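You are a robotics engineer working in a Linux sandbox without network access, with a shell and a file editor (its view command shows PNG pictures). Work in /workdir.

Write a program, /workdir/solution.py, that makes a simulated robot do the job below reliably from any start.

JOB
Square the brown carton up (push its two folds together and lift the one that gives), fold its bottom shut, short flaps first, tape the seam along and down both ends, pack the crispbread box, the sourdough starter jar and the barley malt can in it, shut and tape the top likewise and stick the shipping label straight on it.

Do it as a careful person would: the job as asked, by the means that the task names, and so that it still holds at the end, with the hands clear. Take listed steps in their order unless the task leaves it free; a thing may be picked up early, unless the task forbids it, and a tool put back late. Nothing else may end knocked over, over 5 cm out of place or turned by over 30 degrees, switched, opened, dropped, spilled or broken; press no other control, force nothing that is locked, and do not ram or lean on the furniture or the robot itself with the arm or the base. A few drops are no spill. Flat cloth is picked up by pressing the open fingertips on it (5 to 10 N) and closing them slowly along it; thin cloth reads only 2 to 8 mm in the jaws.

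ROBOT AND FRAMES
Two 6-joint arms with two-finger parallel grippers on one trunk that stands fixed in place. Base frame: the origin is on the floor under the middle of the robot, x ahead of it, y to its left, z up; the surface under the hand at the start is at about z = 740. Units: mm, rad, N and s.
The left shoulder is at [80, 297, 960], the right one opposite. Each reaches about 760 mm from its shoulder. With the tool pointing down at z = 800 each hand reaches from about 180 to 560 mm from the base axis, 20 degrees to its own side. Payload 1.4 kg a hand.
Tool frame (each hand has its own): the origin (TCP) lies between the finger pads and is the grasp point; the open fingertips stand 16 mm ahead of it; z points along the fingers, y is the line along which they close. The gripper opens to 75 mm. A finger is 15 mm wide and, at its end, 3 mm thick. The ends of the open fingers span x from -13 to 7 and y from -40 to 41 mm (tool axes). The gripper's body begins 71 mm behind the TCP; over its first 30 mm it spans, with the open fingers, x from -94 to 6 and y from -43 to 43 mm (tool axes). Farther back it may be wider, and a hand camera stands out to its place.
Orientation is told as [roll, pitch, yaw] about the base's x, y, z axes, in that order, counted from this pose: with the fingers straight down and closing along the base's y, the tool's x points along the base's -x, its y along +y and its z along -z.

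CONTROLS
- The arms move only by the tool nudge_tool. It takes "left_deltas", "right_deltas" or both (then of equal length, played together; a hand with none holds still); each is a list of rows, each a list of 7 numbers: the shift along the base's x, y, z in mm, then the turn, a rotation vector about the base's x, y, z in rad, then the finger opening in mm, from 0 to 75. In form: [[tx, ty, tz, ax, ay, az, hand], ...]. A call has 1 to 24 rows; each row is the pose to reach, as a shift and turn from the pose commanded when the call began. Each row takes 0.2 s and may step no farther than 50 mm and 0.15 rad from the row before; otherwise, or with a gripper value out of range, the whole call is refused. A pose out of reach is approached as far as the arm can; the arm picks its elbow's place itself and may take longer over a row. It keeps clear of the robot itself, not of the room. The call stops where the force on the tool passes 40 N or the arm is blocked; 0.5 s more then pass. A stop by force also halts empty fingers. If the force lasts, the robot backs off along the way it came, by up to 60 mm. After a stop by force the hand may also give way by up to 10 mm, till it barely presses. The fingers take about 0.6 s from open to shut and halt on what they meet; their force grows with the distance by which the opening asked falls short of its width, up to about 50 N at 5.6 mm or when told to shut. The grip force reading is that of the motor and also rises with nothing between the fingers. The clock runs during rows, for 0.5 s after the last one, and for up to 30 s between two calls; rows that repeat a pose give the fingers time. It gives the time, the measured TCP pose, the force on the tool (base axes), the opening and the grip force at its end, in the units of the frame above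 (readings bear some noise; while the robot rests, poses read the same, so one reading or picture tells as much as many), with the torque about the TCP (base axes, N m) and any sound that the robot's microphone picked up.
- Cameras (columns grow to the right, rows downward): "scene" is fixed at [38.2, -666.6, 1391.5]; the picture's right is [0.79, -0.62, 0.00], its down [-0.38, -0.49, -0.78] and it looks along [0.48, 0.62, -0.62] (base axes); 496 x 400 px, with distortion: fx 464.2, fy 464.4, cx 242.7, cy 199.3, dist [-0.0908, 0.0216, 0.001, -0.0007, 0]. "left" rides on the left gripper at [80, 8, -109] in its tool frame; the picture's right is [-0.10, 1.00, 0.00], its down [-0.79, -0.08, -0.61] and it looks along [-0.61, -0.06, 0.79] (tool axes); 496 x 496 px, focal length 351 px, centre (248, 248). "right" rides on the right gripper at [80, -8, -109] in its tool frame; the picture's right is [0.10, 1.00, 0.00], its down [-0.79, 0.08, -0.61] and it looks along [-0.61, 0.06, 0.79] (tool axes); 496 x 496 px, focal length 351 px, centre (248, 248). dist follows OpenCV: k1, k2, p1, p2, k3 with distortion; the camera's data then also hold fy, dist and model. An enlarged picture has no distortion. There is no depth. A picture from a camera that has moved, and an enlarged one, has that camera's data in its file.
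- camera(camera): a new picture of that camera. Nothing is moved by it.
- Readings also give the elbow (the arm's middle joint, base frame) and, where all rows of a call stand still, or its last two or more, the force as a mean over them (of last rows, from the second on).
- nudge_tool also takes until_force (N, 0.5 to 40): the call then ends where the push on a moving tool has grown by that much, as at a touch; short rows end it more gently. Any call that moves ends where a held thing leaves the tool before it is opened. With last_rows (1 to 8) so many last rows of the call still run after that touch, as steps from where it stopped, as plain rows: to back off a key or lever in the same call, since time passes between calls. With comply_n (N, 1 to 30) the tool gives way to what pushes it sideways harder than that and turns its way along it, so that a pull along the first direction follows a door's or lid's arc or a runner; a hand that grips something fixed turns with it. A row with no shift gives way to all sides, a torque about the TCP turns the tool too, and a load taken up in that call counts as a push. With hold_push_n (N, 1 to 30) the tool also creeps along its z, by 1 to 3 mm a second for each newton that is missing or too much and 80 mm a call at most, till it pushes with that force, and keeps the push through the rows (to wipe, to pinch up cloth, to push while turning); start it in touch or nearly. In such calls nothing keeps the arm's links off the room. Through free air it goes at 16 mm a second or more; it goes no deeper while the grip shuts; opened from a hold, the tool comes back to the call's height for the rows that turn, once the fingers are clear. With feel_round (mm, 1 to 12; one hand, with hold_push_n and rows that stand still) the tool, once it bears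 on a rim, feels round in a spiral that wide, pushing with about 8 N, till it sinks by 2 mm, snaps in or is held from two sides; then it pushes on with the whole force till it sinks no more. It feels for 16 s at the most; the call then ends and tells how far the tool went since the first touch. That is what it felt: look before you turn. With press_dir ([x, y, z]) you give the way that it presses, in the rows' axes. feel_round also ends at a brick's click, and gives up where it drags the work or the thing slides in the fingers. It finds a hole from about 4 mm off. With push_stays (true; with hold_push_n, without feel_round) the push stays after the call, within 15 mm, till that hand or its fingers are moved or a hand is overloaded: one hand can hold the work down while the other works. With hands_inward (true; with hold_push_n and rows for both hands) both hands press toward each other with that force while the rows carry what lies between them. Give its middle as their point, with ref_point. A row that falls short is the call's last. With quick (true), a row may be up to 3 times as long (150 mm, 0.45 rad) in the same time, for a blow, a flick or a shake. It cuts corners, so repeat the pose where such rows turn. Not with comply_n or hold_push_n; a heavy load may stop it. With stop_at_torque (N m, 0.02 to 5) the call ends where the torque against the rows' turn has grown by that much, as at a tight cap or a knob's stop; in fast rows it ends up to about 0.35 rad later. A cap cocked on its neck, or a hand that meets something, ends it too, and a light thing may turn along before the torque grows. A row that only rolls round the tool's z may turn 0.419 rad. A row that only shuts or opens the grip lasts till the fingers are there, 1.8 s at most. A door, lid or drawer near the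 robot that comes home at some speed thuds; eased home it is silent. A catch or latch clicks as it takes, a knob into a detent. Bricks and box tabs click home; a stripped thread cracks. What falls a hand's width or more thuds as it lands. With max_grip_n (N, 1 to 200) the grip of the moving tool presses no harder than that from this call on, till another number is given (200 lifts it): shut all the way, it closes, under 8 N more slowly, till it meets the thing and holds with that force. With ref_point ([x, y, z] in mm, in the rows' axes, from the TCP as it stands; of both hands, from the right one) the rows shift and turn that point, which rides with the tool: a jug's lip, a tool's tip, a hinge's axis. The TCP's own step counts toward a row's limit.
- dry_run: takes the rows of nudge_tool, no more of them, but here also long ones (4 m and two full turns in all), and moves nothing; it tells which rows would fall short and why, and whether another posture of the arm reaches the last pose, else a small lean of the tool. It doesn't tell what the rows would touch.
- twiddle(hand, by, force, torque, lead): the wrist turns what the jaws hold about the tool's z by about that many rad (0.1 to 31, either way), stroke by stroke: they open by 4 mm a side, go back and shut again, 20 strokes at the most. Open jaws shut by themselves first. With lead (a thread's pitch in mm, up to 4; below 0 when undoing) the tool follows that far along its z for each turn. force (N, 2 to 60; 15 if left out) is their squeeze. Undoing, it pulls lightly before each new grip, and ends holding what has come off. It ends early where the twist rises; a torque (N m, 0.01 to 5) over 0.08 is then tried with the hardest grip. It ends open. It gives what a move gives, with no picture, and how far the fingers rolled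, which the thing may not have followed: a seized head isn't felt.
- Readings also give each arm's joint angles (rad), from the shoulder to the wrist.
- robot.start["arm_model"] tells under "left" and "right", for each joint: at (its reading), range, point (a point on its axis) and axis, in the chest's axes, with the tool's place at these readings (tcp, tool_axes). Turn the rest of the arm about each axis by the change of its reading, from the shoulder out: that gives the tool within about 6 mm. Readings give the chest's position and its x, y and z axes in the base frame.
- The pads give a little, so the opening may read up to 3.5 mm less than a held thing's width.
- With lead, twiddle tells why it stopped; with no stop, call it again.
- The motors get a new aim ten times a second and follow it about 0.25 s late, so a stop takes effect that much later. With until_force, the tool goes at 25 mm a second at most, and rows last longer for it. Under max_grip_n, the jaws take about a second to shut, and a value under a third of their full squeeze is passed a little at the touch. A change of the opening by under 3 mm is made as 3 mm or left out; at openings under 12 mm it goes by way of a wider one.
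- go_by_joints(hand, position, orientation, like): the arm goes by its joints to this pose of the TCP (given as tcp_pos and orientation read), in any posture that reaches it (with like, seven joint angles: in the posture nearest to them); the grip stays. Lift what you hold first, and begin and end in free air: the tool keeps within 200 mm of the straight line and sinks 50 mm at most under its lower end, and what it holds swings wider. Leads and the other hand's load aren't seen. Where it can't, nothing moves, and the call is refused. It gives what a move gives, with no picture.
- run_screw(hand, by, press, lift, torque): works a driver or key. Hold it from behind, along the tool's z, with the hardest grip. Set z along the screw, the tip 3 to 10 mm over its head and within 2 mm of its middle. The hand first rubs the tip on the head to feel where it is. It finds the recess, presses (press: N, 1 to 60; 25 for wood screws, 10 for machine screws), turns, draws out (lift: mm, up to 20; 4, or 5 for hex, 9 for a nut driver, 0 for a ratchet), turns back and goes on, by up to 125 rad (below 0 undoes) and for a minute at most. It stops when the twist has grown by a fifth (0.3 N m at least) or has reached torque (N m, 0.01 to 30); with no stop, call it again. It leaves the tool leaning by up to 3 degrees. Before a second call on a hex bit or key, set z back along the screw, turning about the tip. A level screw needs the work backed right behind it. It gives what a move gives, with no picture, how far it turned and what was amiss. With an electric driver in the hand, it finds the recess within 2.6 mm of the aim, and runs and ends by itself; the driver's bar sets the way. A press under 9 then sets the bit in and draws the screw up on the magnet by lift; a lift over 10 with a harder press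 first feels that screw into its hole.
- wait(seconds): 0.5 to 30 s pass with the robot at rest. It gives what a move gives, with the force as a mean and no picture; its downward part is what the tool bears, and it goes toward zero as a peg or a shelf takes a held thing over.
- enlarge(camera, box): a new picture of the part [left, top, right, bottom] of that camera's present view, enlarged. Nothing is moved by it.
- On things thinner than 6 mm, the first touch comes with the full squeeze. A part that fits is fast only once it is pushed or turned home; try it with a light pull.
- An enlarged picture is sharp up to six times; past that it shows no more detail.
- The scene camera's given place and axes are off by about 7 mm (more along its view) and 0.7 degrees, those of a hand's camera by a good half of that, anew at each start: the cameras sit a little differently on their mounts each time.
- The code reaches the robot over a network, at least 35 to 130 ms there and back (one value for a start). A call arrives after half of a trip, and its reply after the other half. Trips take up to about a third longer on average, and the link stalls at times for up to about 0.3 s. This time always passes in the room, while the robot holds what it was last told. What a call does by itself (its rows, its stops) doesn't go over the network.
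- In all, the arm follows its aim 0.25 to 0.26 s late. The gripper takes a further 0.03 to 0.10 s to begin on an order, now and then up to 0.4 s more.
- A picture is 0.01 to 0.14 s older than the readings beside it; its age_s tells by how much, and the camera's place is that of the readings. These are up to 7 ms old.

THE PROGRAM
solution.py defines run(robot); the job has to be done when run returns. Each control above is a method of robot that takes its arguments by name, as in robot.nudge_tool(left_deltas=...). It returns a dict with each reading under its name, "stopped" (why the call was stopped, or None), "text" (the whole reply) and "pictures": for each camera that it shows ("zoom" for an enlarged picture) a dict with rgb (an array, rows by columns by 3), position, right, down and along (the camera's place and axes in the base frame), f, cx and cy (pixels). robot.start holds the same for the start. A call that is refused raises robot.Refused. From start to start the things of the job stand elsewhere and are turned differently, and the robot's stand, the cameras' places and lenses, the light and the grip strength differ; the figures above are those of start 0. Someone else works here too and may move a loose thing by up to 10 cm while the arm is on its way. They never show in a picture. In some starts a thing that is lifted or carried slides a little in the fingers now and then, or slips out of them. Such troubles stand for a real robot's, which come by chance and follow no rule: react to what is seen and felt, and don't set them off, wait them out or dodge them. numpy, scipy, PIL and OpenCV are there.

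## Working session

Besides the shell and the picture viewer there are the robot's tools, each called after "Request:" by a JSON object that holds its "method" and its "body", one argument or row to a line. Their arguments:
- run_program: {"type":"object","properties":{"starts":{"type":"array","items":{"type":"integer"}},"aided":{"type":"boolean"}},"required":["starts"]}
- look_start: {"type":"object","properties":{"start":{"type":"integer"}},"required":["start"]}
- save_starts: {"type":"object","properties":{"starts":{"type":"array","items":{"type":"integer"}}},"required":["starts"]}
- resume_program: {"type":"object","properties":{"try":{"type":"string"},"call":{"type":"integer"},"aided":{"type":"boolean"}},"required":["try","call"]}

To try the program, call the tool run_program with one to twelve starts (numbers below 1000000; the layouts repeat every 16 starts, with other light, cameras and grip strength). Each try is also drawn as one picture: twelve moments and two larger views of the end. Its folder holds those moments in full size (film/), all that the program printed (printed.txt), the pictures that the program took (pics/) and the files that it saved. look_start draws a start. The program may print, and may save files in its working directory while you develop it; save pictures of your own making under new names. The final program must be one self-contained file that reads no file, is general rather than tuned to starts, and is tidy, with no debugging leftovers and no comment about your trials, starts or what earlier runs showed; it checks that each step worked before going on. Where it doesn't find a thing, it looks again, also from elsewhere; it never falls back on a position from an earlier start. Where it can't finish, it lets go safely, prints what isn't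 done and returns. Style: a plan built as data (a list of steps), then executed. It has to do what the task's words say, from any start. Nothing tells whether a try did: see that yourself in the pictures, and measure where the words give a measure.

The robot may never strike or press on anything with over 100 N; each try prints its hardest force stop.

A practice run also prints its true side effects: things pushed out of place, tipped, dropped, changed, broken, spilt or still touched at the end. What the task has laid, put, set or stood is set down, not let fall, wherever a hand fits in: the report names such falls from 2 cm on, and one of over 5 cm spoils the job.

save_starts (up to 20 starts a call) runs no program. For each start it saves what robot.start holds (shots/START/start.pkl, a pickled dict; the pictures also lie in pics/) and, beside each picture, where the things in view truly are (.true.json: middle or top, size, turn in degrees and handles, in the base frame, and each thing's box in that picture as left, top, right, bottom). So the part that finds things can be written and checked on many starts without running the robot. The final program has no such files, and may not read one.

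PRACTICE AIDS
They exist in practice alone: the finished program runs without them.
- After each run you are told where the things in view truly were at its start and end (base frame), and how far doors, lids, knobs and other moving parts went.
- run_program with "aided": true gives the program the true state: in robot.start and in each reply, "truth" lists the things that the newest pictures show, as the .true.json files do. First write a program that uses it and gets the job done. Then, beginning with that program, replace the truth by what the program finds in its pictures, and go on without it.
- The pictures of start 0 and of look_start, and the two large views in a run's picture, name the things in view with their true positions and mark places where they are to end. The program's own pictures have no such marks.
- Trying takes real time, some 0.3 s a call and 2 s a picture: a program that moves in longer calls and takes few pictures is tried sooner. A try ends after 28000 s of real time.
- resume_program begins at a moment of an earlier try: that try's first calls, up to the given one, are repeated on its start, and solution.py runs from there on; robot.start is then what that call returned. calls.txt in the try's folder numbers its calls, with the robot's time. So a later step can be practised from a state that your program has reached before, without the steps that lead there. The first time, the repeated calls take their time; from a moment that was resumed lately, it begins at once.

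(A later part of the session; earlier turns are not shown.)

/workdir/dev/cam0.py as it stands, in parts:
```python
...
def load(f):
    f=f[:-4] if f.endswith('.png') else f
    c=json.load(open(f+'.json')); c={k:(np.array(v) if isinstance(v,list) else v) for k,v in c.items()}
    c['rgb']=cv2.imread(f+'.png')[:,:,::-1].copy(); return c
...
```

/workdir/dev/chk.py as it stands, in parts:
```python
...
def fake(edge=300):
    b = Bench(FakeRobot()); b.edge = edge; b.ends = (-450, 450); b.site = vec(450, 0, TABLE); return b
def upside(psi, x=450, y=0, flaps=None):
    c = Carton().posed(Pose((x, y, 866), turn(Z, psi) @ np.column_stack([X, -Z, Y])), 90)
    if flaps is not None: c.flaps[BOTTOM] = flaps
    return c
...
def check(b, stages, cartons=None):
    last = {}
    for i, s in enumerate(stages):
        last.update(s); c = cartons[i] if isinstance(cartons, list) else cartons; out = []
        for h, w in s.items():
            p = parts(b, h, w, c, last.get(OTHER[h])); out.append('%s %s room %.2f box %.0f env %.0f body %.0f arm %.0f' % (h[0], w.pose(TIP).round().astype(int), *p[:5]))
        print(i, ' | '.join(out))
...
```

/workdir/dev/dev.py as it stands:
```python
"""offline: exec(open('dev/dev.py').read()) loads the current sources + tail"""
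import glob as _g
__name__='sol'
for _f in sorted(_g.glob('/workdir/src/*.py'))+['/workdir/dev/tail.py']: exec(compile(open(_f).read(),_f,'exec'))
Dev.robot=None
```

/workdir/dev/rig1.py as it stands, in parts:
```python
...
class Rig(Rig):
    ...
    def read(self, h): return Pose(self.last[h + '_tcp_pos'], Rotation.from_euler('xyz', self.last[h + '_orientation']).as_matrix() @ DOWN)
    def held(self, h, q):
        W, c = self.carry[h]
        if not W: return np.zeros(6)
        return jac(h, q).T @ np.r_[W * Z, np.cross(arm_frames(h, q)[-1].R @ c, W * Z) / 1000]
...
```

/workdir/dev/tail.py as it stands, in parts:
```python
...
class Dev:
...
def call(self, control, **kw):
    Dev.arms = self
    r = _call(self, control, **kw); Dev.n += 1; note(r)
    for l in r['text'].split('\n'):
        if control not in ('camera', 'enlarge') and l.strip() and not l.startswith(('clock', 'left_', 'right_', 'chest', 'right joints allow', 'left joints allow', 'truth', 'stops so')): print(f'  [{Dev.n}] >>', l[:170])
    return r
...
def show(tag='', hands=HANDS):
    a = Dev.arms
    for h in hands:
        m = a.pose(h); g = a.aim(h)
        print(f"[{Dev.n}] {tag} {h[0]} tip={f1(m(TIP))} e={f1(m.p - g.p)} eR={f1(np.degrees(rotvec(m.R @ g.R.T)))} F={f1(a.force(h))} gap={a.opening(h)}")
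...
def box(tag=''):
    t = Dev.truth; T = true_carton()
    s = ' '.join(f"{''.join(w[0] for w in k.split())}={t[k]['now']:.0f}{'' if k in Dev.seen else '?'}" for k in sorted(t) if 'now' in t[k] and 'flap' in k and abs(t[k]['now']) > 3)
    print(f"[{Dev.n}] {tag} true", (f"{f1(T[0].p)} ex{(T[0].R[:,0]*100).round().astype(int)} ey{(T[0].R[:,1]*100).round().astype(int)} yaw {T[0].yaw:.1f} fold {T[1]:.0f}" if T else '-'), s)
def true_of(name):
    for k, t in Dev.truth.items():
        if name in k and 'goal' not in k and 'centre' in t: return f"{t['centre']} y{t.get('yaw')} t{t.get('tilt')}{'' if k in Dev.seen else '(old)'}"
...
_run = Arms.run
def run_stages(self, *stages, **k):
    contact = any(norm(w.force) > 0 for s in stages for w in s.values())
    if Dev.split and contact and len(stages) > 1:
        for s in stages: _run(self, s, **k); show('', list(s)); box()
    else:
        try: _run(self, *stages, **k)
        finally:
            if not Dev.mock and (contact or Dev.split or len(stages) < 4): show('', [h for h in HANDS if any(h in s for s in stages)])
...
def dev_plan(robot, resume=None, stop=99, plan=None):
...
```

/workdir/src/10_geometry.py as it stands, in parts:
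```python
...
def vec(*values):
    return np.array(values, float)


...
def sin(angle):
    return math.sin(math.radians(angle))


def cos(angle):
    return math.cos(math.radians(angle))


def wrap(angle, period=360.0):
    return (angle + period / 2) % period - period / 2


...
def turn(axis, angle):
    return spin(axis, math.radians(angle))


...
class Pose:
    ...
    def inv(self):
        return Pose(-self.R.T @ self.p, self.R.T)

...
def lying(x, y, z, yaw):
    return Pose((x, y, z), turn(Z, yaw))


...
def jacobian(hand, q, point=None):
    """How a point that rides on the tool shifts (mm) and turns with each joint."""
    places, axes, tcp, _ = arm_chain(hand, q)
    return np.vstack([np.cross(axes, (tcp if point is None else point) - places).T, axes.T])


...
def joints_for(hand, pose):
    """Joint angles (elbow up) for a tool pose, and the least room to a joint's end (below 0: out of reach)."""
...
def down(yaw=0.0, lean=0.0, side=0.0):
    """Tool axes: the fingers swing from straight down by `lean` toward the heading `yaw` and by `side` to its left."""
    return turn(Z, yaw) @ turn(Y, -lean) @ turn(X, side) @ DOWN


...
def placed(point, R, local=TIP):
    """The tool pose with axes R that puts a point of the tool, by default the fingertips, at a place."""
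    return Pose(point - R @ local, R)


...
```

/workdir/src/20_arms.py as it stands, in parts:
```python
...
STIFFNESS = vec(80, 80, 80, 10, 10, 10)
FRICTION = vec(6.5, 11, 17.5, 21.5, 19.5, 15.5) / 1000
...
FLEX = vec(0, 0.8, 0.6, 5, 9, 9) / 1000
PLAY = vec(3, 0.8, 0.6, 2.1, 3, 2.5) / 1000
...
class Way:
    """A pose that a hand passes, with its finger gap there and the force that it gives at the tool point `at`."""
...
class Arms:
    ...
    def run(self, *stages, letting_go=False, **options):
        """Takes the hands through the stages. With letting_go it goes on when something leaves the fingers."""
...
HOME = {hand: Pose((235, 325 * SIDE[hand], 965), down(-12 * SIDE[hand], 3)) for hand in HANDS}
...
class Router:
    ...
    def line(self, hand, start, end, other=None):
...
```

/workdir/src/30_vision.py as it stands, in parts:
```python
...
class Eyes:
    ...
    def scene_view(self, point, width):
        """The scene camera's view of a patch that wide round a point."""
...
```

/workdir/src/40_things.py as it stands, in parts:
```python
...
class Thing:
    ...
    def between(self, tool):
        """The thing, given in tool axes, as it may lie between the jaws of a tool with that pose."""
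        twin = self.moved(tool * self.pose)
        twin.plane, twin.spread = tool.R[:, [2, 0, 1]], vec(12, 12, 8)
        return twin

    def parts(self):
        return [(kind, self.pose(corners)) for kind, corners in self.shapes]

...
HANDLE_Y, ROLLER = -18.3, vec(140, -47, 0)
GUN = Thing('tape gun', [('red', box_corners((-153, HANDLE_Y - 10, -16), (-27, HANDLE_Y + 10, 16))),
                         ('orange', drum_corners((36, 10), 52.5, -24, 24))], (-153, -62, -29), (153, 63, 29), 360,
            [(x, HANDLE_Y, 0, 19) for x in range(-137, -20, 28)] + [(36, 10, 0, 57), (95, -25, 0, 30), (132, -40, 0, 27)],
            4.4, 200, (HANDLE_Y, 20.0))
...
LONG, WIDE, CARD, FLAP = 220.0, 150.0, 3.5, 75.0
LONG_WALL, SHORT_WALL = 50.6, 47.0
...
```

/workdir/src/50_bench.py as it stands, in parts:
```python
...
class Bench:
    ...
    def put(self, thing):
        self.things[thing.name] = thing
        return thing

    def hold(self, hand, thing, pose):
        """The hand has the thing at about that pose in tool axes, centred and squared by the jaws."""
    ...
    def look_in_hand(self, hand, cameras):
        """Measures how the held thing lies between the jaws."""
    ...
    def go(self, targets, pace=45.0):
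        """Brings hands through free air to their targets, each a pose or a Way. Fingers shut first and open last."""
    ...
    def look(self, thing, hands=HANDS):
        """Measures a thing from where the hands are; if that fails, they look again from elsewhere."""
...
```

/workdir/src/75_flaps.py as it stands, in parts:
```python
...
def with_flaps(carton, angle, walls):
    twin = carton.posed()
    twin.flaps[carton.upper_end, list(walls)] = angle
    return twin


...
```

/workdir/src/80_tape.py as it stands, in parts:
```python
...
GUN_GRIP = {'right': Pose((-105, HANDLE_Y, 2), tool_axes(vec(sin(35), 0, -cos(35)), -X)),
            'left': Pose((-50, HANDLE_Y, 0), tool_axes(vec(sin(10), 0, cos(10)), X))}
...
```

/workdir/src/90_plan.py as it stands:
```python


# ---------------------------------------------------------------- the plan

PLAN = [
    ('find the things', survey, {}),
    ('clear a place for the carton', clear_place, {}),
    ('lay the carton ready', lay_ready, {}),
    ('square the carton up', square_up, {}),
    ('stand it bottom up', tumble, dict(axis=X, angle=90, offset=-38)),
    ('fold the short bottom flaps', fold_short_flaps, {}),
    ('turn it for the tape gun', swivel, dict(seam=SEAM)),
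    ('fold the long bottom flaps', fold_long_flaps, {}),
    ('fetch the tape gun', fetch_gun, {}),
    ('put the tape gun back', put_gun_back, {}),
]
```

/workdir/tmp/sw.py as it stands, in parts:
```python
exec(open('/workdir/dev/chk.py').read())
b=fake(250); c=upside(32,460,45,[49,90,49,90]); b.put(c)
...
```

View /workdir/tmp/a.png

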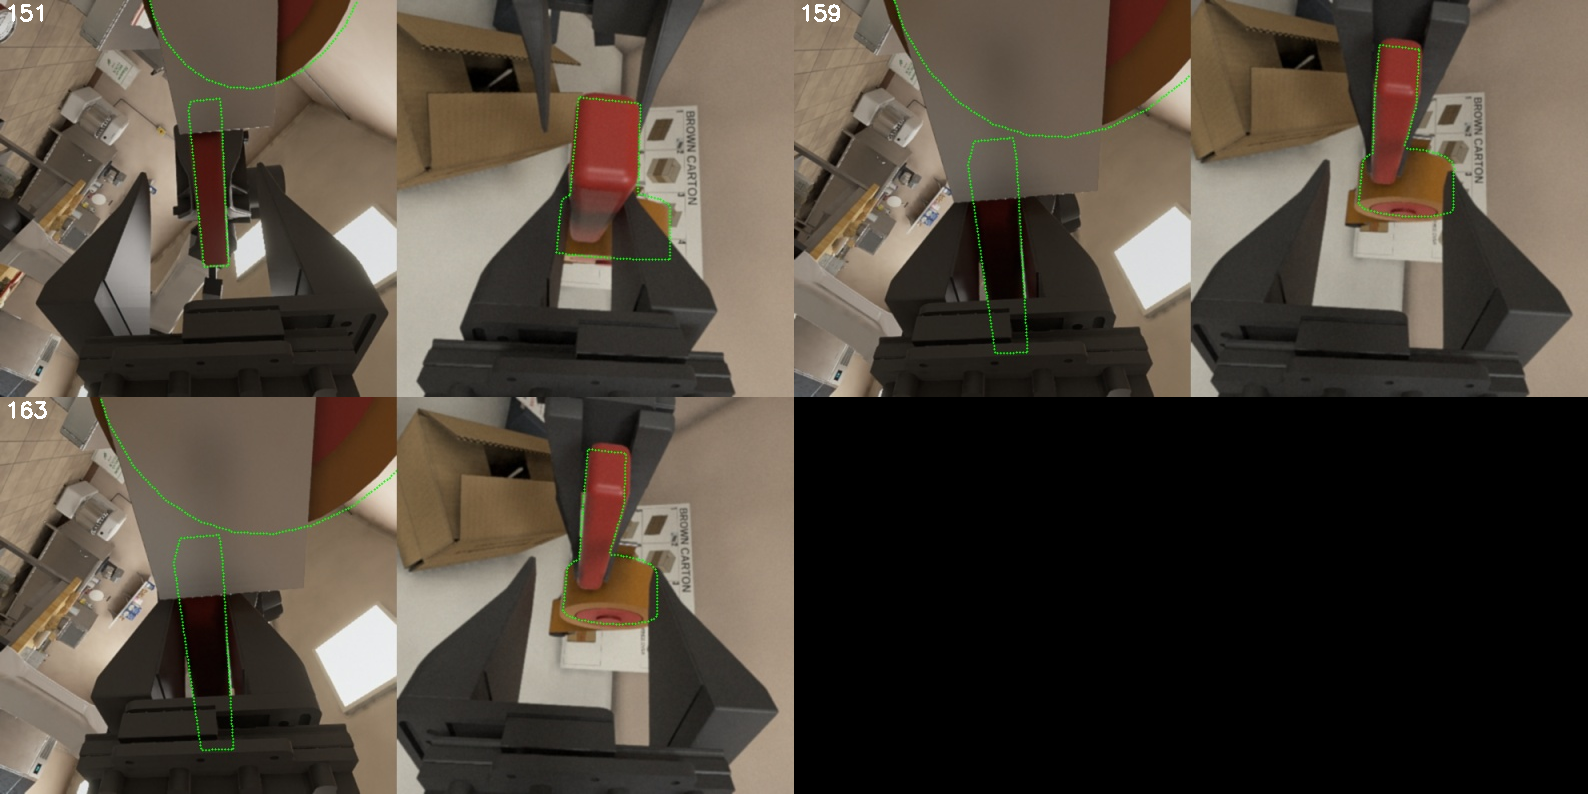

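```bash
cd /workdir; python3 - <<'E'
p='/workdir/src/40_things.py'; s=open(p).read()
s=s.replace("twin.plane, twin.spread = tool.R[:, [2, 0, 1]], vec(12, 12, 8)","twin.plane, twin.spread, twin.least_match = tool.R[:, [2, 0, 1]], vec(12, 12, 8), 0.25")
s=s.replace('''    def parts(self):
        return [('card', corners)''','''    def lid(self):
        """The middle of the shut upper end; x points along the seam toward the robot."""
        return lying(*(self.pose.p + (LONG_WALL + CARD) * Z), 180 + wrap(self.pose.yaw, 180))

    def parts(self):
        return [('card', corners)''')
open(p,'w').write(s)
p='/workdir/src/80_tape.py'; s=open(p).read()
s+='''

END, ROLLER_RADIUS, TAIL = LONG / 2 + CARD, 12.0, 58.0


def rolling(bench, along, height, normal, tilt, press=7.0, out=0.0, pace=8, rest=0):
    """The Way that has the gun's roller on a point of the seam's line.

    `normal` is the slope of the surface's normal there and `tilt` that of the gun, both counted from the stroke.
    """
    lid, gun = bench.carton.lid(), bench.held['left'].pose
    outward = lid.R @ vec(cos(normal), 0, sin(normal))
    R = lid.R @ turn(Y, -tilt) @ turn(X, -90)
    pose = placed(lid((along, 0, height)) + (ROLLER_RADIUS + out) * outward, R, ROLLER)
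    return Way(pose * gun.inv(), None, -press * outward, gun(ROLLER), pace, rest)


def straddling(carton, height, gap, force, **more):
    """The Way that has the right hand's open fingertips on both long flaps."""
    lid = carton.lid()
    return Way(placed(lid((66, 0, height + 2)), down(lid.yaw + 180, 40)), gap, -force * Z, **more)


def pinning(carton, height, force, **more):
    """The Way that has the right hand's closed fingertips on the lid, beside the tape."""
    lid = carton.lid()
    return Way(placed(lid((-5, 58, height + 2)), down(lid.yaw + 158, 20, 40)), 0, -force * Z, **more)


def tape_stages(bench):
    carton = bench.carton
    def roll(*station, **more):
        return {'left': rolling(bench, *station, **more)}
    shut = [{'right': straddling(carton, *station, pace=pace)} for *station, pace in
            ((75, 66, 0, 30), (42, 66, 0, 12), (25, 62, 8, 5), (8, 54, 14, 5), (0, 50, 24, 5))]
    first = [roll(-END, 50, 180, -84, 0, out=25, pace=25), roll(-END, -TAIL, 180, -84, 0, out=14, pace=15), roll(-END, -TAIL, 180, -84, 0, out=3, pace=4),
             roll(-END, -TAIL, 180, -84, rest=1), roll(-END, -30, 180, -84), roll(-END, 0, 180, -84), roll(-END, 0, 135, -84), roll(-END, 0, 90, -84),
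             roll(-65, 0, 90, -88), roll(-20, 0, 90, -96)]
    leave = [{'right': straddling(carton, *station, pace=pace)} for *station, pace in ((0, 50, 0, 5), (40, 50, 0, 15))]
    second = [roll(20, 0, 90, -105), roll(60, 0, 90, -115), roll(END - 12, 0, 90, -127)]
    pin = [{'right': pinning(carton, *station, pace=pace)} for *station, pace in ((40, 0, 20), (6, 0, 10), (0, 18, 4))]
    third = [roll(END, 0, 90, -129), roll(END, 0, 45, -133), roll(END, 0, 0, -135), roll(END, -30, 0, -135), roll(END, -TAIL, 0, -135, rest=1),
             roll(END, -TAIL, 0, -135, 0, out=20), roll(END, 0, 0, -128, 0, out=40, pace=15), roll(END, 60, 0, -120, 0, out=45, pace=15)]
    return shut, first, leave, second, pin, third


def tape(bench):
    arms = bench.arms
    shut, first, leave, second, pin, third = tape_stages(bench)
    bench.go({**shut[0], **first[0]}, pace=30)
    bench.look(bench.carton, ['right'])
    bench.look_in_hand('left', ['right'])
    shut, first, leave, second, pin, third = tape_stages(bench)
    arms.run(*shut[1:])
    bench.put(with_flaps(bench.carton, 90, range(4)))
    arms.run(*first)
    arms.run(*leave)
    bench.go({'right': HOME['right']})
    arms.run(*second)
    bench.go(pin[0])
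    arms.run(*pin[1:])
    arms.run(*third)
    arms.run({'right': pinning(bench.carton, 0, 0)}, pin[0])
'''
open(p,'w').write(s)
p='/workdir/src/90_plan.py'; s=open(p).read()
s=s.replace("    ('put the tape gun back'","    ('tape the bottom', tape, {}),\n    ('put the tape gun back'")
open(p,'w').write(s)
E
cat > /tmp/t.py <<'E'
exec(open('/workdir/dev/chk.py').read())
for mk in (upside, upright):
  b=fake(); b.hold('left',GUN,GUN_GRIP['left'].inv()); c=b.put(mk(32,450,34,90))
  print(mk.__name__, c.lid().p, c.lid().yaw)
  parts_=tape_stages(b); 
  check(b,[{**parts_[0][0],**parts_[1][0]}]+[s for p in parts_ for s in p],c)
E
python3 /tmp/t.py
```

```text
upside [450.   34.  919.7] -148.0
0 r [394  -1 997] room 0.89 box 100 env 254 body 157 arm 199 | l [ 627  126 1156] room 0.52 box 50 env 118 body 171 arm 199
1 r [394  -1 997] room 0.89 box 100 env 254 body 157 arm 199
2 r [394  -1 964] room 1.02 box 67 env 232 body 132 arm 198
3 r [394  -1 947] room 1.09 box 50 env 215 body 120 arm 199
4 r [394  -1 930] room 1.16 box 33 env 198 body 110 arm 195
5 r [394  -1 922] room 1.16 box 25 env 190 body 106 arm 193
6 l [ 627  126 1156] room 0.52 box 50 env 118 body 171 arm 193
7 l [ 618  120 1048] room 0.59 box 7 env 79 body 180 arm 193
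8 l [ 609  114 1048] room 0.60 box -4 env 87 body 180 arm 182
9 l [ 606  112 1048] room 0.61 box -7 env 90 body 180 arm 179
10 l [ 606  112 1076] room 0.61 box -7 env 102 body 179 arm 174
11 l [ 606  112 1106] room 0.61 box -3 env 115 body 177 arm 172
12 l [ 603  110 1114] room 0.61 box 1 env 121 body 177 arm 168
13 l [ 596  106 1118] room 0.62 box -3 env 129 body 177 arm 160
14 l [ 544   73 1121] room 0.73 box -7 env 174 body 179 arm 112
15 l [ 483   35 1124] room 0.91 box -6 env 183 body 179 arm 48
16 r [394  -1 922] room 1.16 box 25 env 190 body 106 arm 66
17 r [394  -1 962] room 1.03 box 65 env 230 body 130 arm 66
18 l [ 423   -2 1123] room 1.03 box -5 env 184 body 180 arm -13
19 l [ 362  -40 1116] room 0.91 box -5 env 179 body 180 arm -39
20 l [ 295  -82 1101] room 0.82 box -4 env 174 body 158 arm -68
21 r [485 -13 962] room 0.68 box 58 env 225 body 129 arm 30
22 r [485 -13 928] room 0.81 box 25 env 194 body 147 arm 42
23 r [485 -13 922] room 0.83 box 19 env 188 body 150 arm 45
24 l [ 280  -92 1098] room 0.82 box -4 env 178 body 150 arm 44
25 l [ 263 -102 1087] room 0.79 box -3 env 182 body 137 arm 41
26 l [ 255 -107 1074] room 0.76 box -5 env 173 body 124 arm 38
27 l [ 255 -107 1044] room 0.67 box -14 env 143 body 98 arm 29
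28 l [ 255 -107 1016] room 0.61 box -14 env 115 body 74 arm 28
29 l [ 238 -117 1016] room 0.63 box 6 env 115 body 65 arm 33
30 l [ 238 -118 1087] room 0.84 box 27 env 173 body 123 arm 45
31 l [ 254 -107 1159] room 1.09 box 66 env 178 body 143 arm 47
upright [450.   34.  848.2] -148.0
0 r [394  -1 925] room 1.17 box 100 env 193 body 108 arm 199 | l [ 627  126 1084] room 0.58 box 50 env 87 body 178 arm 199
1 r [394  -1 925] room 1.17 box 100 env 193 body 108 arm 199
2 r [394  -1 892] room 1.09 box 67 env 160 body 93 arm 198
3 r [394  -1 875] room 1.05 box 50 env 143 body 89 arm 199
4 r [394  -1 858] room 1.01 box 33 env 126 body 88 arm 195
5 r [394  -1 850] room 1.00 box 25 env 118 body 88 arm 193
6 l [ 627  126 1084] room 0.58 box 50 env 87 body 178 arm 193
7 l [618 120 976] room 0.59 box 7 env 40 body 180 arm 193
8 l [609 114 976] room 0.60 box -4 env 40 body 179 arm 182
9 l [606 112 976] room 0.61 box -7 env 40 body 179 arm 179
10 l [ 606  112 1004] room 0.61 box -7 env 68 body 180 arm 174
11 l [ 606  112 1034] room 0.61 box -3 env 84 body 180 arm 172
12 l [ 603  110 1043] room 0.61 box 1 env 90 body 180 arm 168
13 l [ 596  106 1046] room 0.62 box -3 env 98 body 180 arm 160
14 l [ 544   73 1049] room 0.73 box -7 env 111 body 180 arm 112
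15 l [ 483   35 1052] room 0.91 box -6 env 112 body 180 arm 48
16 r [394  -1 850] room 1.00 box 25 env 118 body 88 arm 66
17 r [394  -1 890] room 1.08 box 65 env 158 body 93 arm 66
18 l [ 423   -2 1051] room 0.79 box -5 env 113 body 179 arm -13
19 l [ 362  -40 1045] room 0.67 box -5 env 113 body 155 arm -39
20 l [ 295  -82 1029] room 0.60 box -4 env 114 body 103 arm -68
21 r [485 -13 890] room 0.92 box 58 env 157 body 162 arm 30
22 r [485 -13 856] room 0.92 box 25 env 123 body 167 arm 42
23 r [485 -13 850] room 0.92 box 19 env 117 body 167 arm 45
24 l [ 280  -92 1026] room 0.60 box -4 env 114 body 92 arm 44
25 l [ 263 -102 1015] room 0.59 box -3 env 110 body 77 arm 41
26 l [ 255 -107 1003] room 0.58 box -5 env 102 body 64 arm 38
27 l [ 255 -107  973] room 0.53 box -14 env 72 body 47 arm 29
28 l [ 255 -107  945] room 0.45 box -14 env 44 body 22 arm 28
29 l [ 238 -117  945] room 0.46 box 6 env 44 body 18 arm 33
30 l [ 238 -118 1016] room 0.64 box 27 env 102 body 57 arm 47
31 l [ 254 -107 1087] room 0.83 box 66 env 162 body 121 arm 50
```

```bash
cd /workdir; cat > dev/exp.py <<'E'
def run(robot):
    Dev.split = True
    b = dev_plan(robot, resume=('055_start4',9), stop=10)
    Dev.split = False
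    b.go({'right': HOME['right']})
    for h in ('right',):
        b.arms.call('camera', camera=h)
    b.eyes.scene_view(b.carton.pose.p, 400)
    print(b.arms.heard)
E
python3 - <<'E'
p='/workdir/dev/tail.py'; s=open(p).read()
s=s.replace("for s in stages: _run(self, s, **k); show('', list(s)); box()","for s in stages: _run(self, s, **k); show('', list(s)); box(true_of('tape gun') if 'left' in s and self.load['left'].weight > 4 else '')")
open(p,'w').write(s)
E
dev/build
```

```text
1973 lines
```

Request:
{"method": "resume_program", "body": {
  "try": "055_start4",
  "call": 159,
  "aided": true
}}

```text
start 4: the program ran to its end; ended at 356 s after 51 calls; force stops 0; side effects: pk gun is still touched; picture: runs/056_start4/film.png
truly, at the start (base frame, mm): crispbread box middle [374.0, 374.0, 773.0], turned -178.0 degrees; brown carton inside top [400.0, 75.0, 818.0], turned -90.0 degrees; sourdough starter jar middle [333.0, -216.0, 776.0], turned -179.0 degrees; barley malt can middle [304.0, -420.0, 775.0], turned 76.0 degrees; shipping label middle [520.0, 345.0, 815.0], turned -90.0 degrees; brown carton back bottom flap middle [356.0, -75.0, 751.0], turned to 0.0 degrees (shut 90.0, open 0.0); brown carton front bottom flap middle [356.0, 75.0, 742.0], turned to 0.0 degrees (shut 90.0, open 0.0); brown carton back wall middle [445.0, -75.0, 751.0], turned to 178.0 degrees (shut 90.0, open 0.0); brown carton left bottom flap middle [360.0, 110.0, 748.0], turned to 0.0 degrees (shut 90.0, open 0.0); brown carton left wall middle [445.0, 110.0, 748.0], turned to 2.0 degrees (shut 90.0, open 0.0); brown carton back top flap middle [534.0, -75.0, 751.0], turned to 0.0 degrees (shut 90.0, open 0.0); brown carton left top flap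 middle [530.0, 110.0, 748.0], turned to 0.0 degrees (shut 90.0, open 0.0); brown carton front top flap middle [534.0, 75.0, 742.0], turned to 0.0 degrees (shut 90.0, open 0.0); label feeder middle [546.0, 345.0, 777.0], turned -90.0 degrees; bakery door lever middle [139.0, 586.0, 1021.0], turned to -0.0 degrees (shut 0.0, open 40.0)
truly, at the end (base frame, mm): brown carton middle [413.0, 102.0, 866.0], turned -150.0 degrees; crispbread box middle [374.0, 374.0, 773.0], turned -178.0 degrees; brown carton inside top [452.0, 36.0, 911.0], turned -150.0 degrees; sourdough starter jar middle [304.0, -312.0, 776.0], turned -179.0 degrees; barley malt can middle [304.0, -420.0, 775.0], turned 76.0 degrees; shipping label middle [520.0, 345.0, 815.0], turned -90.0 degrees; red tape gun middle [271.0, -69.0, 1129.0], turned 25.0 degrees; brown carton right bottom flap middle [386.0, -4.0, 913.0], turned to 90.6 degrees (shut 90.0, open 0.0); brown carton right wall middle [353.0, -22.0, 866.0], turned to 87.4 degrees (shut 90.0, open 0.0); brown carton back bottom flap middle [466.0, -1.0, 917.0], turned to 90.3 degrees (shut 90.0, open 0.0); brown carton front bottom flap middle [432.0, 69.0, 917.0], turned to 90.3 degrees (shut 90.0, open 0.0); brown carton right top flap middle [352.0, -22.0, 782.0], turned to -0.0 degrees (shut 90.0, open 0.0); brown carton back wall middle [485.0, -34.0, 866.0], turned to 92.6 degrees (shut 90.0, open 0.0); brown carton left bottom flap middle [512.0, 73.0, 913.0], turned to 90.6 degrees (shut 90.0, open 0.0); brown carton back top flap middle [485.0, -34.0, 778.0], turned to -1.3 degrees (shut 90.0, open 0.0)
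truly, parts that move: brown carton back bottom flap turns from 90 (shut) to 0 (open) degrees: 0 at the start, 0 to 90.3 on the way, 90.3 at the end; brown carton front bottom flap turns from 90 (shut) to 0 (open) degrees: 0 at the start, 0 to 90.3 on the way, 90.3 at the end; brown carton back wall turns from 90 (shut) to 0 (open) degrees: 178 at the start, 92.6 to 178 on the way, 92.6 at the end; brown carton left bottom flap turns from 90 (shut) to 0 (open) degrees: 0 at the start, 0 to 90.7 on the way, 90.6 at the end; brown carton left wall turns from 90 (shut) to 0 (open) degrees: 2 at the start, 2 to 87.4 on the way, 87.4 at the end; brown carton back top flap turns from 90 (shut) to 0 (open) degrees: 0 at the start, -2 to 1.1 on the way, -1.3 at the end; brown carton left top flap turns from 90 (shut) to 0 (open) degrees: 0 at the start, 0 to 1.2 on the way, 1.1 at the end; brown carton front top flap turns from 90 (shut) to 0 (open) degrees: 0 at the start, 0 to 1.8 on the way, 1.7 at the end
```

```bash
cd /workdir; dev/l
```

```text
#### 056_start4
== step 9 after call 159 clock 269.6 real 0 tape the bottom
[162]  l tip=[629.5 119.0 1154.9] e=[-1.3 1.1 -1.4] eR=[-0.2 0.6 -0.2] F=[-7.6 0.9 -8.1] gap=21.9
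[162]  r tip=[391.2 -2.6 996.2] e=[-2.3 -1.4 -0.4] eR=[0.0 0.3 0.2] F=[-3.7 -4.1 -2.1] gap=65.7
[164] see carton [449.7 31.0 865.6] yaw -149.9 fold 87 flaps [[47, 95, 52, 95], [0, 0, 0, 0]] | err [0.3 -1.0 -0.4] 0.1deg fold 87 bb=53 fb=48 lb=91 rb=91 m=0.93 moved 1
[165] in left tape gun [633.8 136.3 1103.0] yaw -145.5 | err [3.8 -2.7 0.0] yaw -132.0 tilt 88 my tilt 89.5 grip at [-49.9 -18.3 -3.0] change [-1.2 0.0 3.8] [0.0 -0.6 0.0] m=0.72 doubt [2.9 6.0 1.7] gap 21.9
[166]  r tip=[390.7 -4.5 964.9] e=[-1.9 -2.3 1.2] eR=[-0.2 0.1 -0.0] F=[0.3 -0.8 2.1] gap=65.7
[166]  true [449.4 33.0 866.0] ex[-86 -50   0] ey[   0    0 -100] yaw -149.8 fold 87 bbf=53 fbf=49 lbf=91 rbf=91
[168]  r tip=[389.5 -6.4 940.8] e=[-3.0 -4.1 -5.6] eR=[-0.8 0.7 -0.5] F=[0.7 -0.3 8.6] gap=61.5
[168]  true [449.8 30.7 866.0] ex[-86 -51   0] ey[   0    0 -100] yaw -149.3 fold 87 bbf=73 fbf=72 lbf=91 rbf=91
[169]  r tip=[389.5 -7.8 925.8] e=[-3.0 -5.3 -3.6] eR=[-1.4 0.8 -0.5] F=[0.4 -1.2 18.6] gap=53.1
[169]  true [449.8 30.7 866.0] ex[-86 -51   0] ey[   0    0 -100] yaw -149.3 fold 87 bbf=90 fbf=90 lbf=91 rbf=91
[171]  r tip=[388.7 -10.3 920.2] e=[-3.8 -7.7 -1.2] eR=[-2.1 0.8 -0.7] F=[0.5 -1.4 29.7] gap=51.0
[171]  true [449.8 30.7 866.0] ex[-86 -51   0] ey[   0    0 -100] yaw -149.3 fold 87 bbf=90 fbf=90 lbf=91 rbf=91
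[172]  l tip=[629.2 118.3 1154.7] e=[0.8 -0.9 -1.1] eR=[-0.4 -0.3 -0.2] F=[-6.5 -0.6 -7.8] gap=21.9
[172] [631.0, 139.0, 1104.0] y-130.0 t88 true [449.8 30.7 866.0] ex[-86 -51   0] ey[   0    0 -100] yaw -149.3 fold 87 bbf=90 fbf=90 lbf=91 rbf=91
[173]  l tip=[617.8 116.0 1043.2] e=[-1.3 2.3 -4.2] eR=[0.1 1.5 0.6] F=[1.4 0.7 -1.8] gap=21.9
[173] [618.0, 137.0, 992.0] y-142.0 t89 true [449.8 30.7 866.0] ex[-86 -51   0] ey[   0    0 -100] yaw -149.3 fold 87 bbf=90 fbf=90 lbf=91 rbf=91
[174]  l tip=[611.3 111.5 1052.9] e=[1.9 3.4 5.2] eR=[-0.2 -0.2 0.2] F=[8.1 0.6 -3.7] gap=21.9
[174] [613.0, 133.0, 1001.0] y-132.0 t88 true [449.8 30.7 866.0] ex[-86 -51   0] ey[   0    0 -100] yaw -149.3 fold 87 bbf=90 fbf=90 lbf=91 rbf=91
[176]  l tip=[608.8 108.3 1051.8] e=[1.9 1.6 4.0] eR=[-0.1 -0.8 0.5] F=[12.6 3.7 -4.1] gap=21.9
[176] [611.0, 132.0, 999.0] y-128.0 t88 true [449.8 31.7 866.0] ex[-86 -51   0] ey[   0    0 -100] yaw -149.3 fold 87 bbf=90 fbf=90 lbf=91 rbf=91
  [177] >> heard: rip
[177]  l tip=[609.2 108.3 1075.8] e=[2.3 1.7 0.1] eR=[-0.1 -0.6 0.4] F=[6.4 3.7 -8.2] gap=21.9
[177] [611.0, 132.0, 1022.0] y-131.0 t88 true [449.8 31.7 866.0] ex[-86 -51   0] ey[   0    0 -100] yaw -149.3 fold 87 bbf=90 fbf=90 lbf=91 rbf=91
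  [178] >> heard: rip
[178]  l tip=[609.2 108.2 1104.8] e=[2.3 1.5 -0.8] eR=[0.0 -0.3 0.4] F=[6.0 3.9 -6.8] gap=21.9
[178] [611.0, 132.0, 1051.0] y-133.0 t88 true [449.8 31.7 866.0] ex[-86 -51   0] ey[   0    0 -100] yaw -149.3 fold 87 bbf=90 fbf=90 lbf=91 rbf=91
[179]  l tip=[567.1 79.8 1101.0] e=[-35.5 -24.4 -12.2] eR=[-3.2 12.9 -4.3] F=[2.5 -0.5 -1.4] gap=21.9
[179] [555.0, 95.0, 1048.0] y-159.0 t92 true [449.8 31.7 866.0] ex[-86 -51   0] ey[   0    0 -100] yaw -149.3 fold 87 bbf=90 fbf=90 lbf=91 rbf=91
  [180] >> heard: snap, rip
[180]  l tip=[582.1 88.0 1109.8] e=[-13.9 -12.4 -7.5] eR=[-2.0 6.2 -1.7] F=[5.1 -0.5 4.7] gap=21.9
[180] [577.0, 103.0, 1057.0] y-150.0 t90 true [449.8 31.7 866.0] ex[-86 -51   0] ey[   0    0 -100] yaw -149.3 fold 87 bbf=90 fbf=90 lbf=91 rbf=91
[181]  l tip=[547.8 75.1 1122.6] e=[4.5 5.2 2.0] eR=[0.7 -1.4 1.0] F=[5.8 0.1 4.1] gap=21.9
[181] [554.0, 99.0, 1072.0] y-74.0 t88 true [449.8 31.7 866.0] ex[-86 -51   0] ey[   0    0 -100] yaw -149.3 fold 87 bbf=90 fbf=90 lbf=91 rbf=91
  [182] >> heard: rip
[182]  l tip=[485.8 38.5 1125.3] e=[4.4 4.5 1.6] eR=[0.7 -1.7 1.1] F=[5.4 -0.7 5.3] gap=21.9
[182] [498.0, 66.0, 1077.0] y18.0 t88 true [449.8 31.7 866.0] ex[-86 -51   0] ey[   0    0 -100] yaw -149.3 fold 87 bbf=90 fbf=90 lbf=91 rbf=91
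[186]  r tip=[395.5 -0.0 964.3] e=[2.7 2.2 2.4] eR=[0.6 -0.8 -0.8] F=[-0.4 -0.1 -1.8] gap=50.1
[187]  r tip=[238.7 -323.2 949.2] e=[-0.1 1.0 0.0] eR=[-0.1 -0.1 0.2] F=[3.5 0.6 1.7] gap=50.1
  [188] >> heard: rip, rip
[188]  l tip=[423.3 2.3 1124.3] e=[2.7 3.5 1.6] eR=[0.4 -1.2 0.6] F=[4.2 -1.7 3.9] gap=21.9
[188] [441.0, 32.0, 1080.0] y24.0 t88 true [449.8 31.7 866.0] ex[-86 -51   0] ey[   0    0 -100] yaw -149.3 fold 87 bbf=90 fbf=90 lbf=91 rbf=91
  [189] >> heard: rip
[189]  l tip=[361.9 -34.6 1117.7] e=[4.3 3.0 1.8] eR=[0.7 -1.0 0.8] F=[4.4 -2.4 4.6] gap=21.9
[189] [386.0, 0.0, 1080.0] y28.0 t89 true [449.8 31.7 866.0] ex[-86 -51   0] ey[   0    0 -100] yaw -149.3 fold 87 bbf=90 fbf=90 lbf=91 rbf=91
  [190] >> heard: rip
[190]  l tip=[292.5 -74.6 1102.5] e=[3.0 2.5 1.9] eR=[0.5 -0.8 0.4] F=[1.6 -0.2 5.6] gap=21.9
[190] [322.0, -38.0, 1073.0] y28.0 t89 true [449.8 31.7 866.0] ex[-86 -51   0] ey[   0    0 -100] yaw -149.3 fold 87 bbf=90 fbf=90 lbf=91 rbf=91
[191]  r tip=[237.5 -323.9 948.8] e=[-1.2 0.3 -0.3] eR=[0.0 0.0 0.2] F=[2.7 1.1 1.2] gap=0.0
[192]  r tip=[481.7 -17.1 960.3] e=[-1.4 -0.4 -1.4] eR=[-0.2 -0.1 0.1] F=[-6.4 -1.5 -2.1] gap=0.0
[193]  r tip=[480.7 -16.6 927.9] e=[-2.3 0.2 0.3] eR=[-0.1 0.4 -0.1] F=[0.3 -0.3 2.0] gap=0.0
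[193]  true [449.8 31.7 866.0] ex[-86 -51   0] ey[   0    0 -100] yaw -149.3 fold 87 bbf=90 fbf=90 lbf=91 rbf=91
[196]  r tip=[478.7 -14.7 922.2] e=[-4.2 1.9 0.5] eR=[0.8 1.2 -0.2] F=[3.1 -1.2 22.5] gap=0.0
[196]  true [448.8 33.7 866.0] ex[-86 -51   0] ey[   0    0 -100] yaw -149.3 fold 87 bbf=90 fbf=90 lbf=91 rbf=91
[197]  l tip=[278.6 -82.6 1098.5] e=[4.4 3.5 1.2] eR=[0.8 -0.8 0.7] F=[1.7 1.3 4.8] gap=21.9
[197] [309.0, -45.0, 1071.0] y29.0 t89 true [448.8 33.7 866.0] ex[-86 -51   0] ey[   0    0 -100] yaw -149.3 fold 87 bbf=90 fbf=90 lbf=91 rbf=91
  [198] >> heard: rip
[198]  l tip=[278.9 -76.5 1080.6] e=[20.8 18.7 -5.3] eR=[5.2 -3.5 4.9] F=[1.1 1.2 2.6] gap=21.9
[198] [309.0, -33.0, 1061.0] y36.0 t91 true [448.8 33.7 866.0] ex[-86 -51   0] ey[   0    0 -100] yaw -149.3 fold 87 bbf=90 fbf=90 lbf=91 rbf=91
  [199] >> heard: snap
[199]  l tip=[281.7 -70.3 1069.6] e=[30.7 28.9 -3.8] eR=[7.7 -5.6 8.2] F=[0.8 0.5 -0.1] gap=21.9
[199] [310.0, -24.0, 1056.0] y39.0 t92 true [448.8 33.7 866.0] ex[-86 -51   0] ey[   0    0 -100] yaw -149.3 fold 87 bbf=90 fbf=90 lbf=91 rbf=91
[200]  l tip=[285.5 -68.3 1061.1] e=[34.2 30.7 16.8] eR=[6.5 -9.6 9.5] F=[0.4 1.0 2.2] gap=21.9
[200] [314.0, -21.0, 1050.0] y38.0 t89 true [448.8 34.7 866.0] ex[-86 -51   0] ey[   0    0 -100] yaw -149.3 fold 87 bbf=90 fbf=90 lbf=91 rbf=91
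[201]  l tip=[288.2 -70.3 1055.3] e=[36.8 28.7 38.1] eR=[5.1 -13.2 10.1] F=[-0.1 0.8 6.9] gap=21.9
[201] [318.0, -22.0, 1046.0] y37.0 t86 true [448.8 34.7 866.0] ex[-86 -51   0] ey[   0    0 -100] yaw -149.3 fold 87 bbf=90 fbf=90 lbf=91 rbf=91
  [202] >> heard: rip
[202]  l tip=[248.7 -103.9 1070.9] e=[16.2 6.1 52.7] eR=[-1.6 -10.2 4.0] F=[0.5 4.9 5.6] gap=21.9
[202] [282.0, -62.0, 1055.0] y27.0 t82 true [448.8 34.7 866.0] ex[-86 -51   0] ey[   0    0 -100] yaw -149.3 fold 87 bbf=90 fbf=90 lbf=91 rbf=91
[203]  l tip=[231.0 -112.1 1093.2] e=[-0.4 -1.4 5.7] eR=[-1.8 -0.4 -0.2] F=[-0.7 -0.6 -6.4] gap=21.9
[203] [259.0, -78.0, 1063.0] y25.0 t87 true [448.8 34.7 866.0] ex[-86 -51   0] ey[   0    0 -100] yaw -149.3 fold 87 bbf=90 fbf=90 lbf=91 rbf=91
[204]  l tip=[247.9 -101.5 1166.5] e=[-0.2 -0.4 7.4] eR=[-1.8 -0.7 0.1] F=[-1.1 0.1 -6.9] gap=21.9
[204] [272.0, -70.0, 1131.0] y24.0 t87 true [448.8 34.7 866.0] ex[-86 -51   0] ey[   0    0 -100] yaw -149.3 fold 87 bbf=90 fbf=90 lbf=91 rbf=91
[207]  r tip=[483.4 -12.4 969.7] e=[0.2 4.0 7.5] eR=[2.0 -0.3 -0.2] F=[-0.3 -0.2 -2.1] gap=0.0
== step 10 after call 207 clock 352.2 real 197 put the tape gun back
                                                                                                              rip rip  snap, rip  rip      rip, rip rip rip        rip snap   rip       
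```

```bash
cd /workdir; ls runs/056_start4/pics; rm -f tmp/a.png; python3 - <<'E'
import cv2,glob,numpy as np
f=sorted(glob.glob('/workdir/runs/056_start4/pics/*.png'))[-2:]
ims=[cv2.resize(cv2.imread(x),(800,800)) for x in f]
cv2.imwrite('/workdir/tmp/a.png',np.hstack(ims))
E
```

```text
197_right.json
197_right.png
202_right.json
202_right.png
203_zoom.json
203_zoom.png
204_right.json
204_right.png
252_right.json
252_right.png
253_zoom.json
253_zoom.png
```

View /workdir/tmp/a.png

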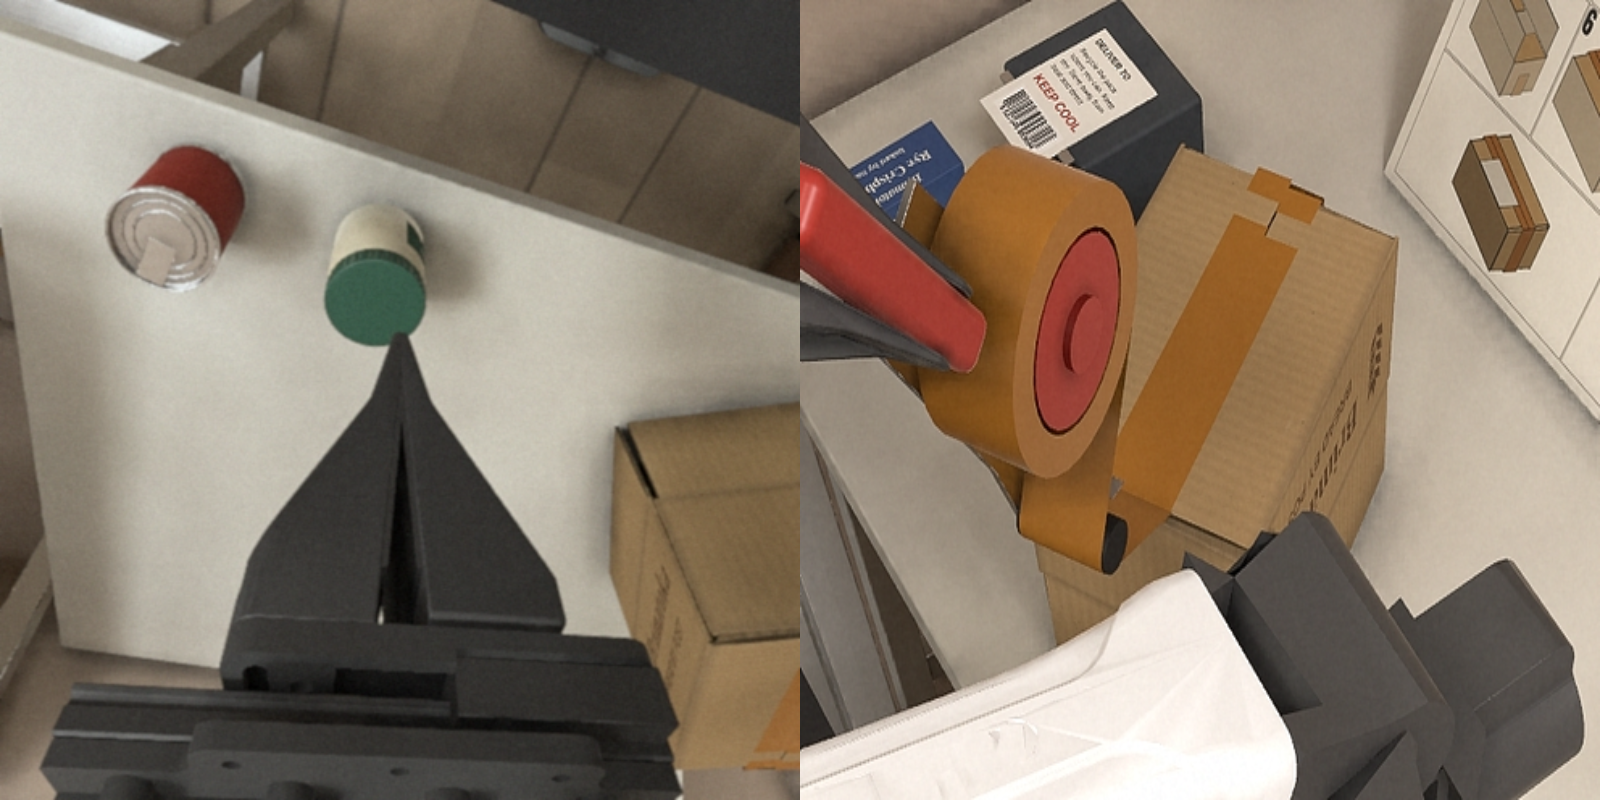

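```bash
cd /workdir
cat > /tmp/t.py <<'E'
exec(open('/workdir/dev/chk.py').read())
np.set_printoptions(precision=1,suppress=True)
b=fake(); b.hold('left',GUN,GUN_GRIP['left'].inv()); c=b.put(upside(32,450,34,90)); L=c.lid().R
for st in ((-END,0,180,-84),(-END,0,180,-75),(-END,0,180,-95),(-60,0,90,-88),(0,0,90,-100),(END,0,0,-135),(END,0,0,-125)):
    w=rolling(b,*st); q,room=joints_for('left',w.pose); J=L.T@jacobian('left',q,w.pose(w.at))[:3]
    C=J@np.diag(1/STIFFNESS+FLEX)@J.T/1000
    print(st,'room %.2f'%room); print(np.hstack([C,J*(FRICTION+PLAY)]))
E
python3 /tmp/t.py
```

```text
(-113.5, 0, 180, -84) room 0.61
[[18.  -2.4 -1.8  4.1  0.4  4.   5.3 -4.4  4.1]
 [-2.4  4.5  3.1  3.  -0.3 -3.  -3.9 -0.1  0.1]
 [-1.8  3.1  7.   0.  -5.8 -6.7 -2.8 -1.   0.9]]
(-113.5, 0, 180, -75) room 0.53
[[17.2 -2.7  0.3  4.1  0.4  3.8  5.3 -4.3  3.9]
 [-2.7  4.   1.9  3.  -0.3 -2.6 -3.5  0.6  0.1]
 [ 0.3  1.9  6.3  0.  -5.7 -6.  -1.8 -1.3  1.6]]
(-113.5, 0, 180, -95) room 0.71
[[17.9 -1.9 -4.4  4.1  0.4  4.   5.1 -4.4  4.2]
 [-1.9  5.5  4.7  3.  -0.3 -3.4 -4.3 -1.   0.1]
 [-4.4  4.7  8.8  0.  -5.9 -7.6 -4.  -0.7  0.1]]
(-60, 0, 90, -88) room 0.74
[[17.1 -2.9 -2.8  4.1  0.2  3.7  4.8 -4.4  4.1]
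 [-2.9  5.2  4.3  2.4 -0.2 -3.6 -4.6 -0.2  0.1]
 [-2.8  4.3  7.7  0.  -5.4 -7.3 -3.6 -0.8  0.7]]
(0, 0, 90, -100) room 1.02
[[15.1 -2.  -4.4  4.1  0.2  2.8  3.5 -4.4  4.2]
 [-2.   7.3  7.   1.8 -0.3 -4.5 -5.6 -1.   0.1]
 [-4.4  7.  10.4  0.  -5.3 -8.4 -5.1 -0.3 -0.2]]
(113.5, 0, 0, -135) room 0.76
[[10.3  5.5 -1.6  4.1 -0.2 -1.9 -1.7 -4.1  3.3]
 [ 5.5  8.   4.6  0.6 -0.4 -5.1 -4.8 -3.5  0.1]
 [-1.6  4.6  9.   0.  -4.3 -7.2 -3.9  0.6 -2.6]]
(113.5, 0, 0, -125) room 0.81
[[11.2  4.5 -1.4  4.1 -0.1 -1.2 -1.3 -4.2  3.7]
 [ 4.5  8.6  6.4  0.6 -0.5 -5.3 -5.6 -2.7  0.1]
 [-1.4  6.4 10.   0.  -4.6 -8.  -4.7  0.5 -2. ]]
```

```bash
cd /workdir; rm -f tmp/a.png; python3 - <<'E'
import cv2
im=cv2.imread('/workdir/runs/056_start4/film.png'); print(im.shape)
h=im.shape[0]; cv2.imwrite('/workdir/tmp/a.png',im[int(h*0.5):])
E
```

```text
(1000, 1280, 3)
```

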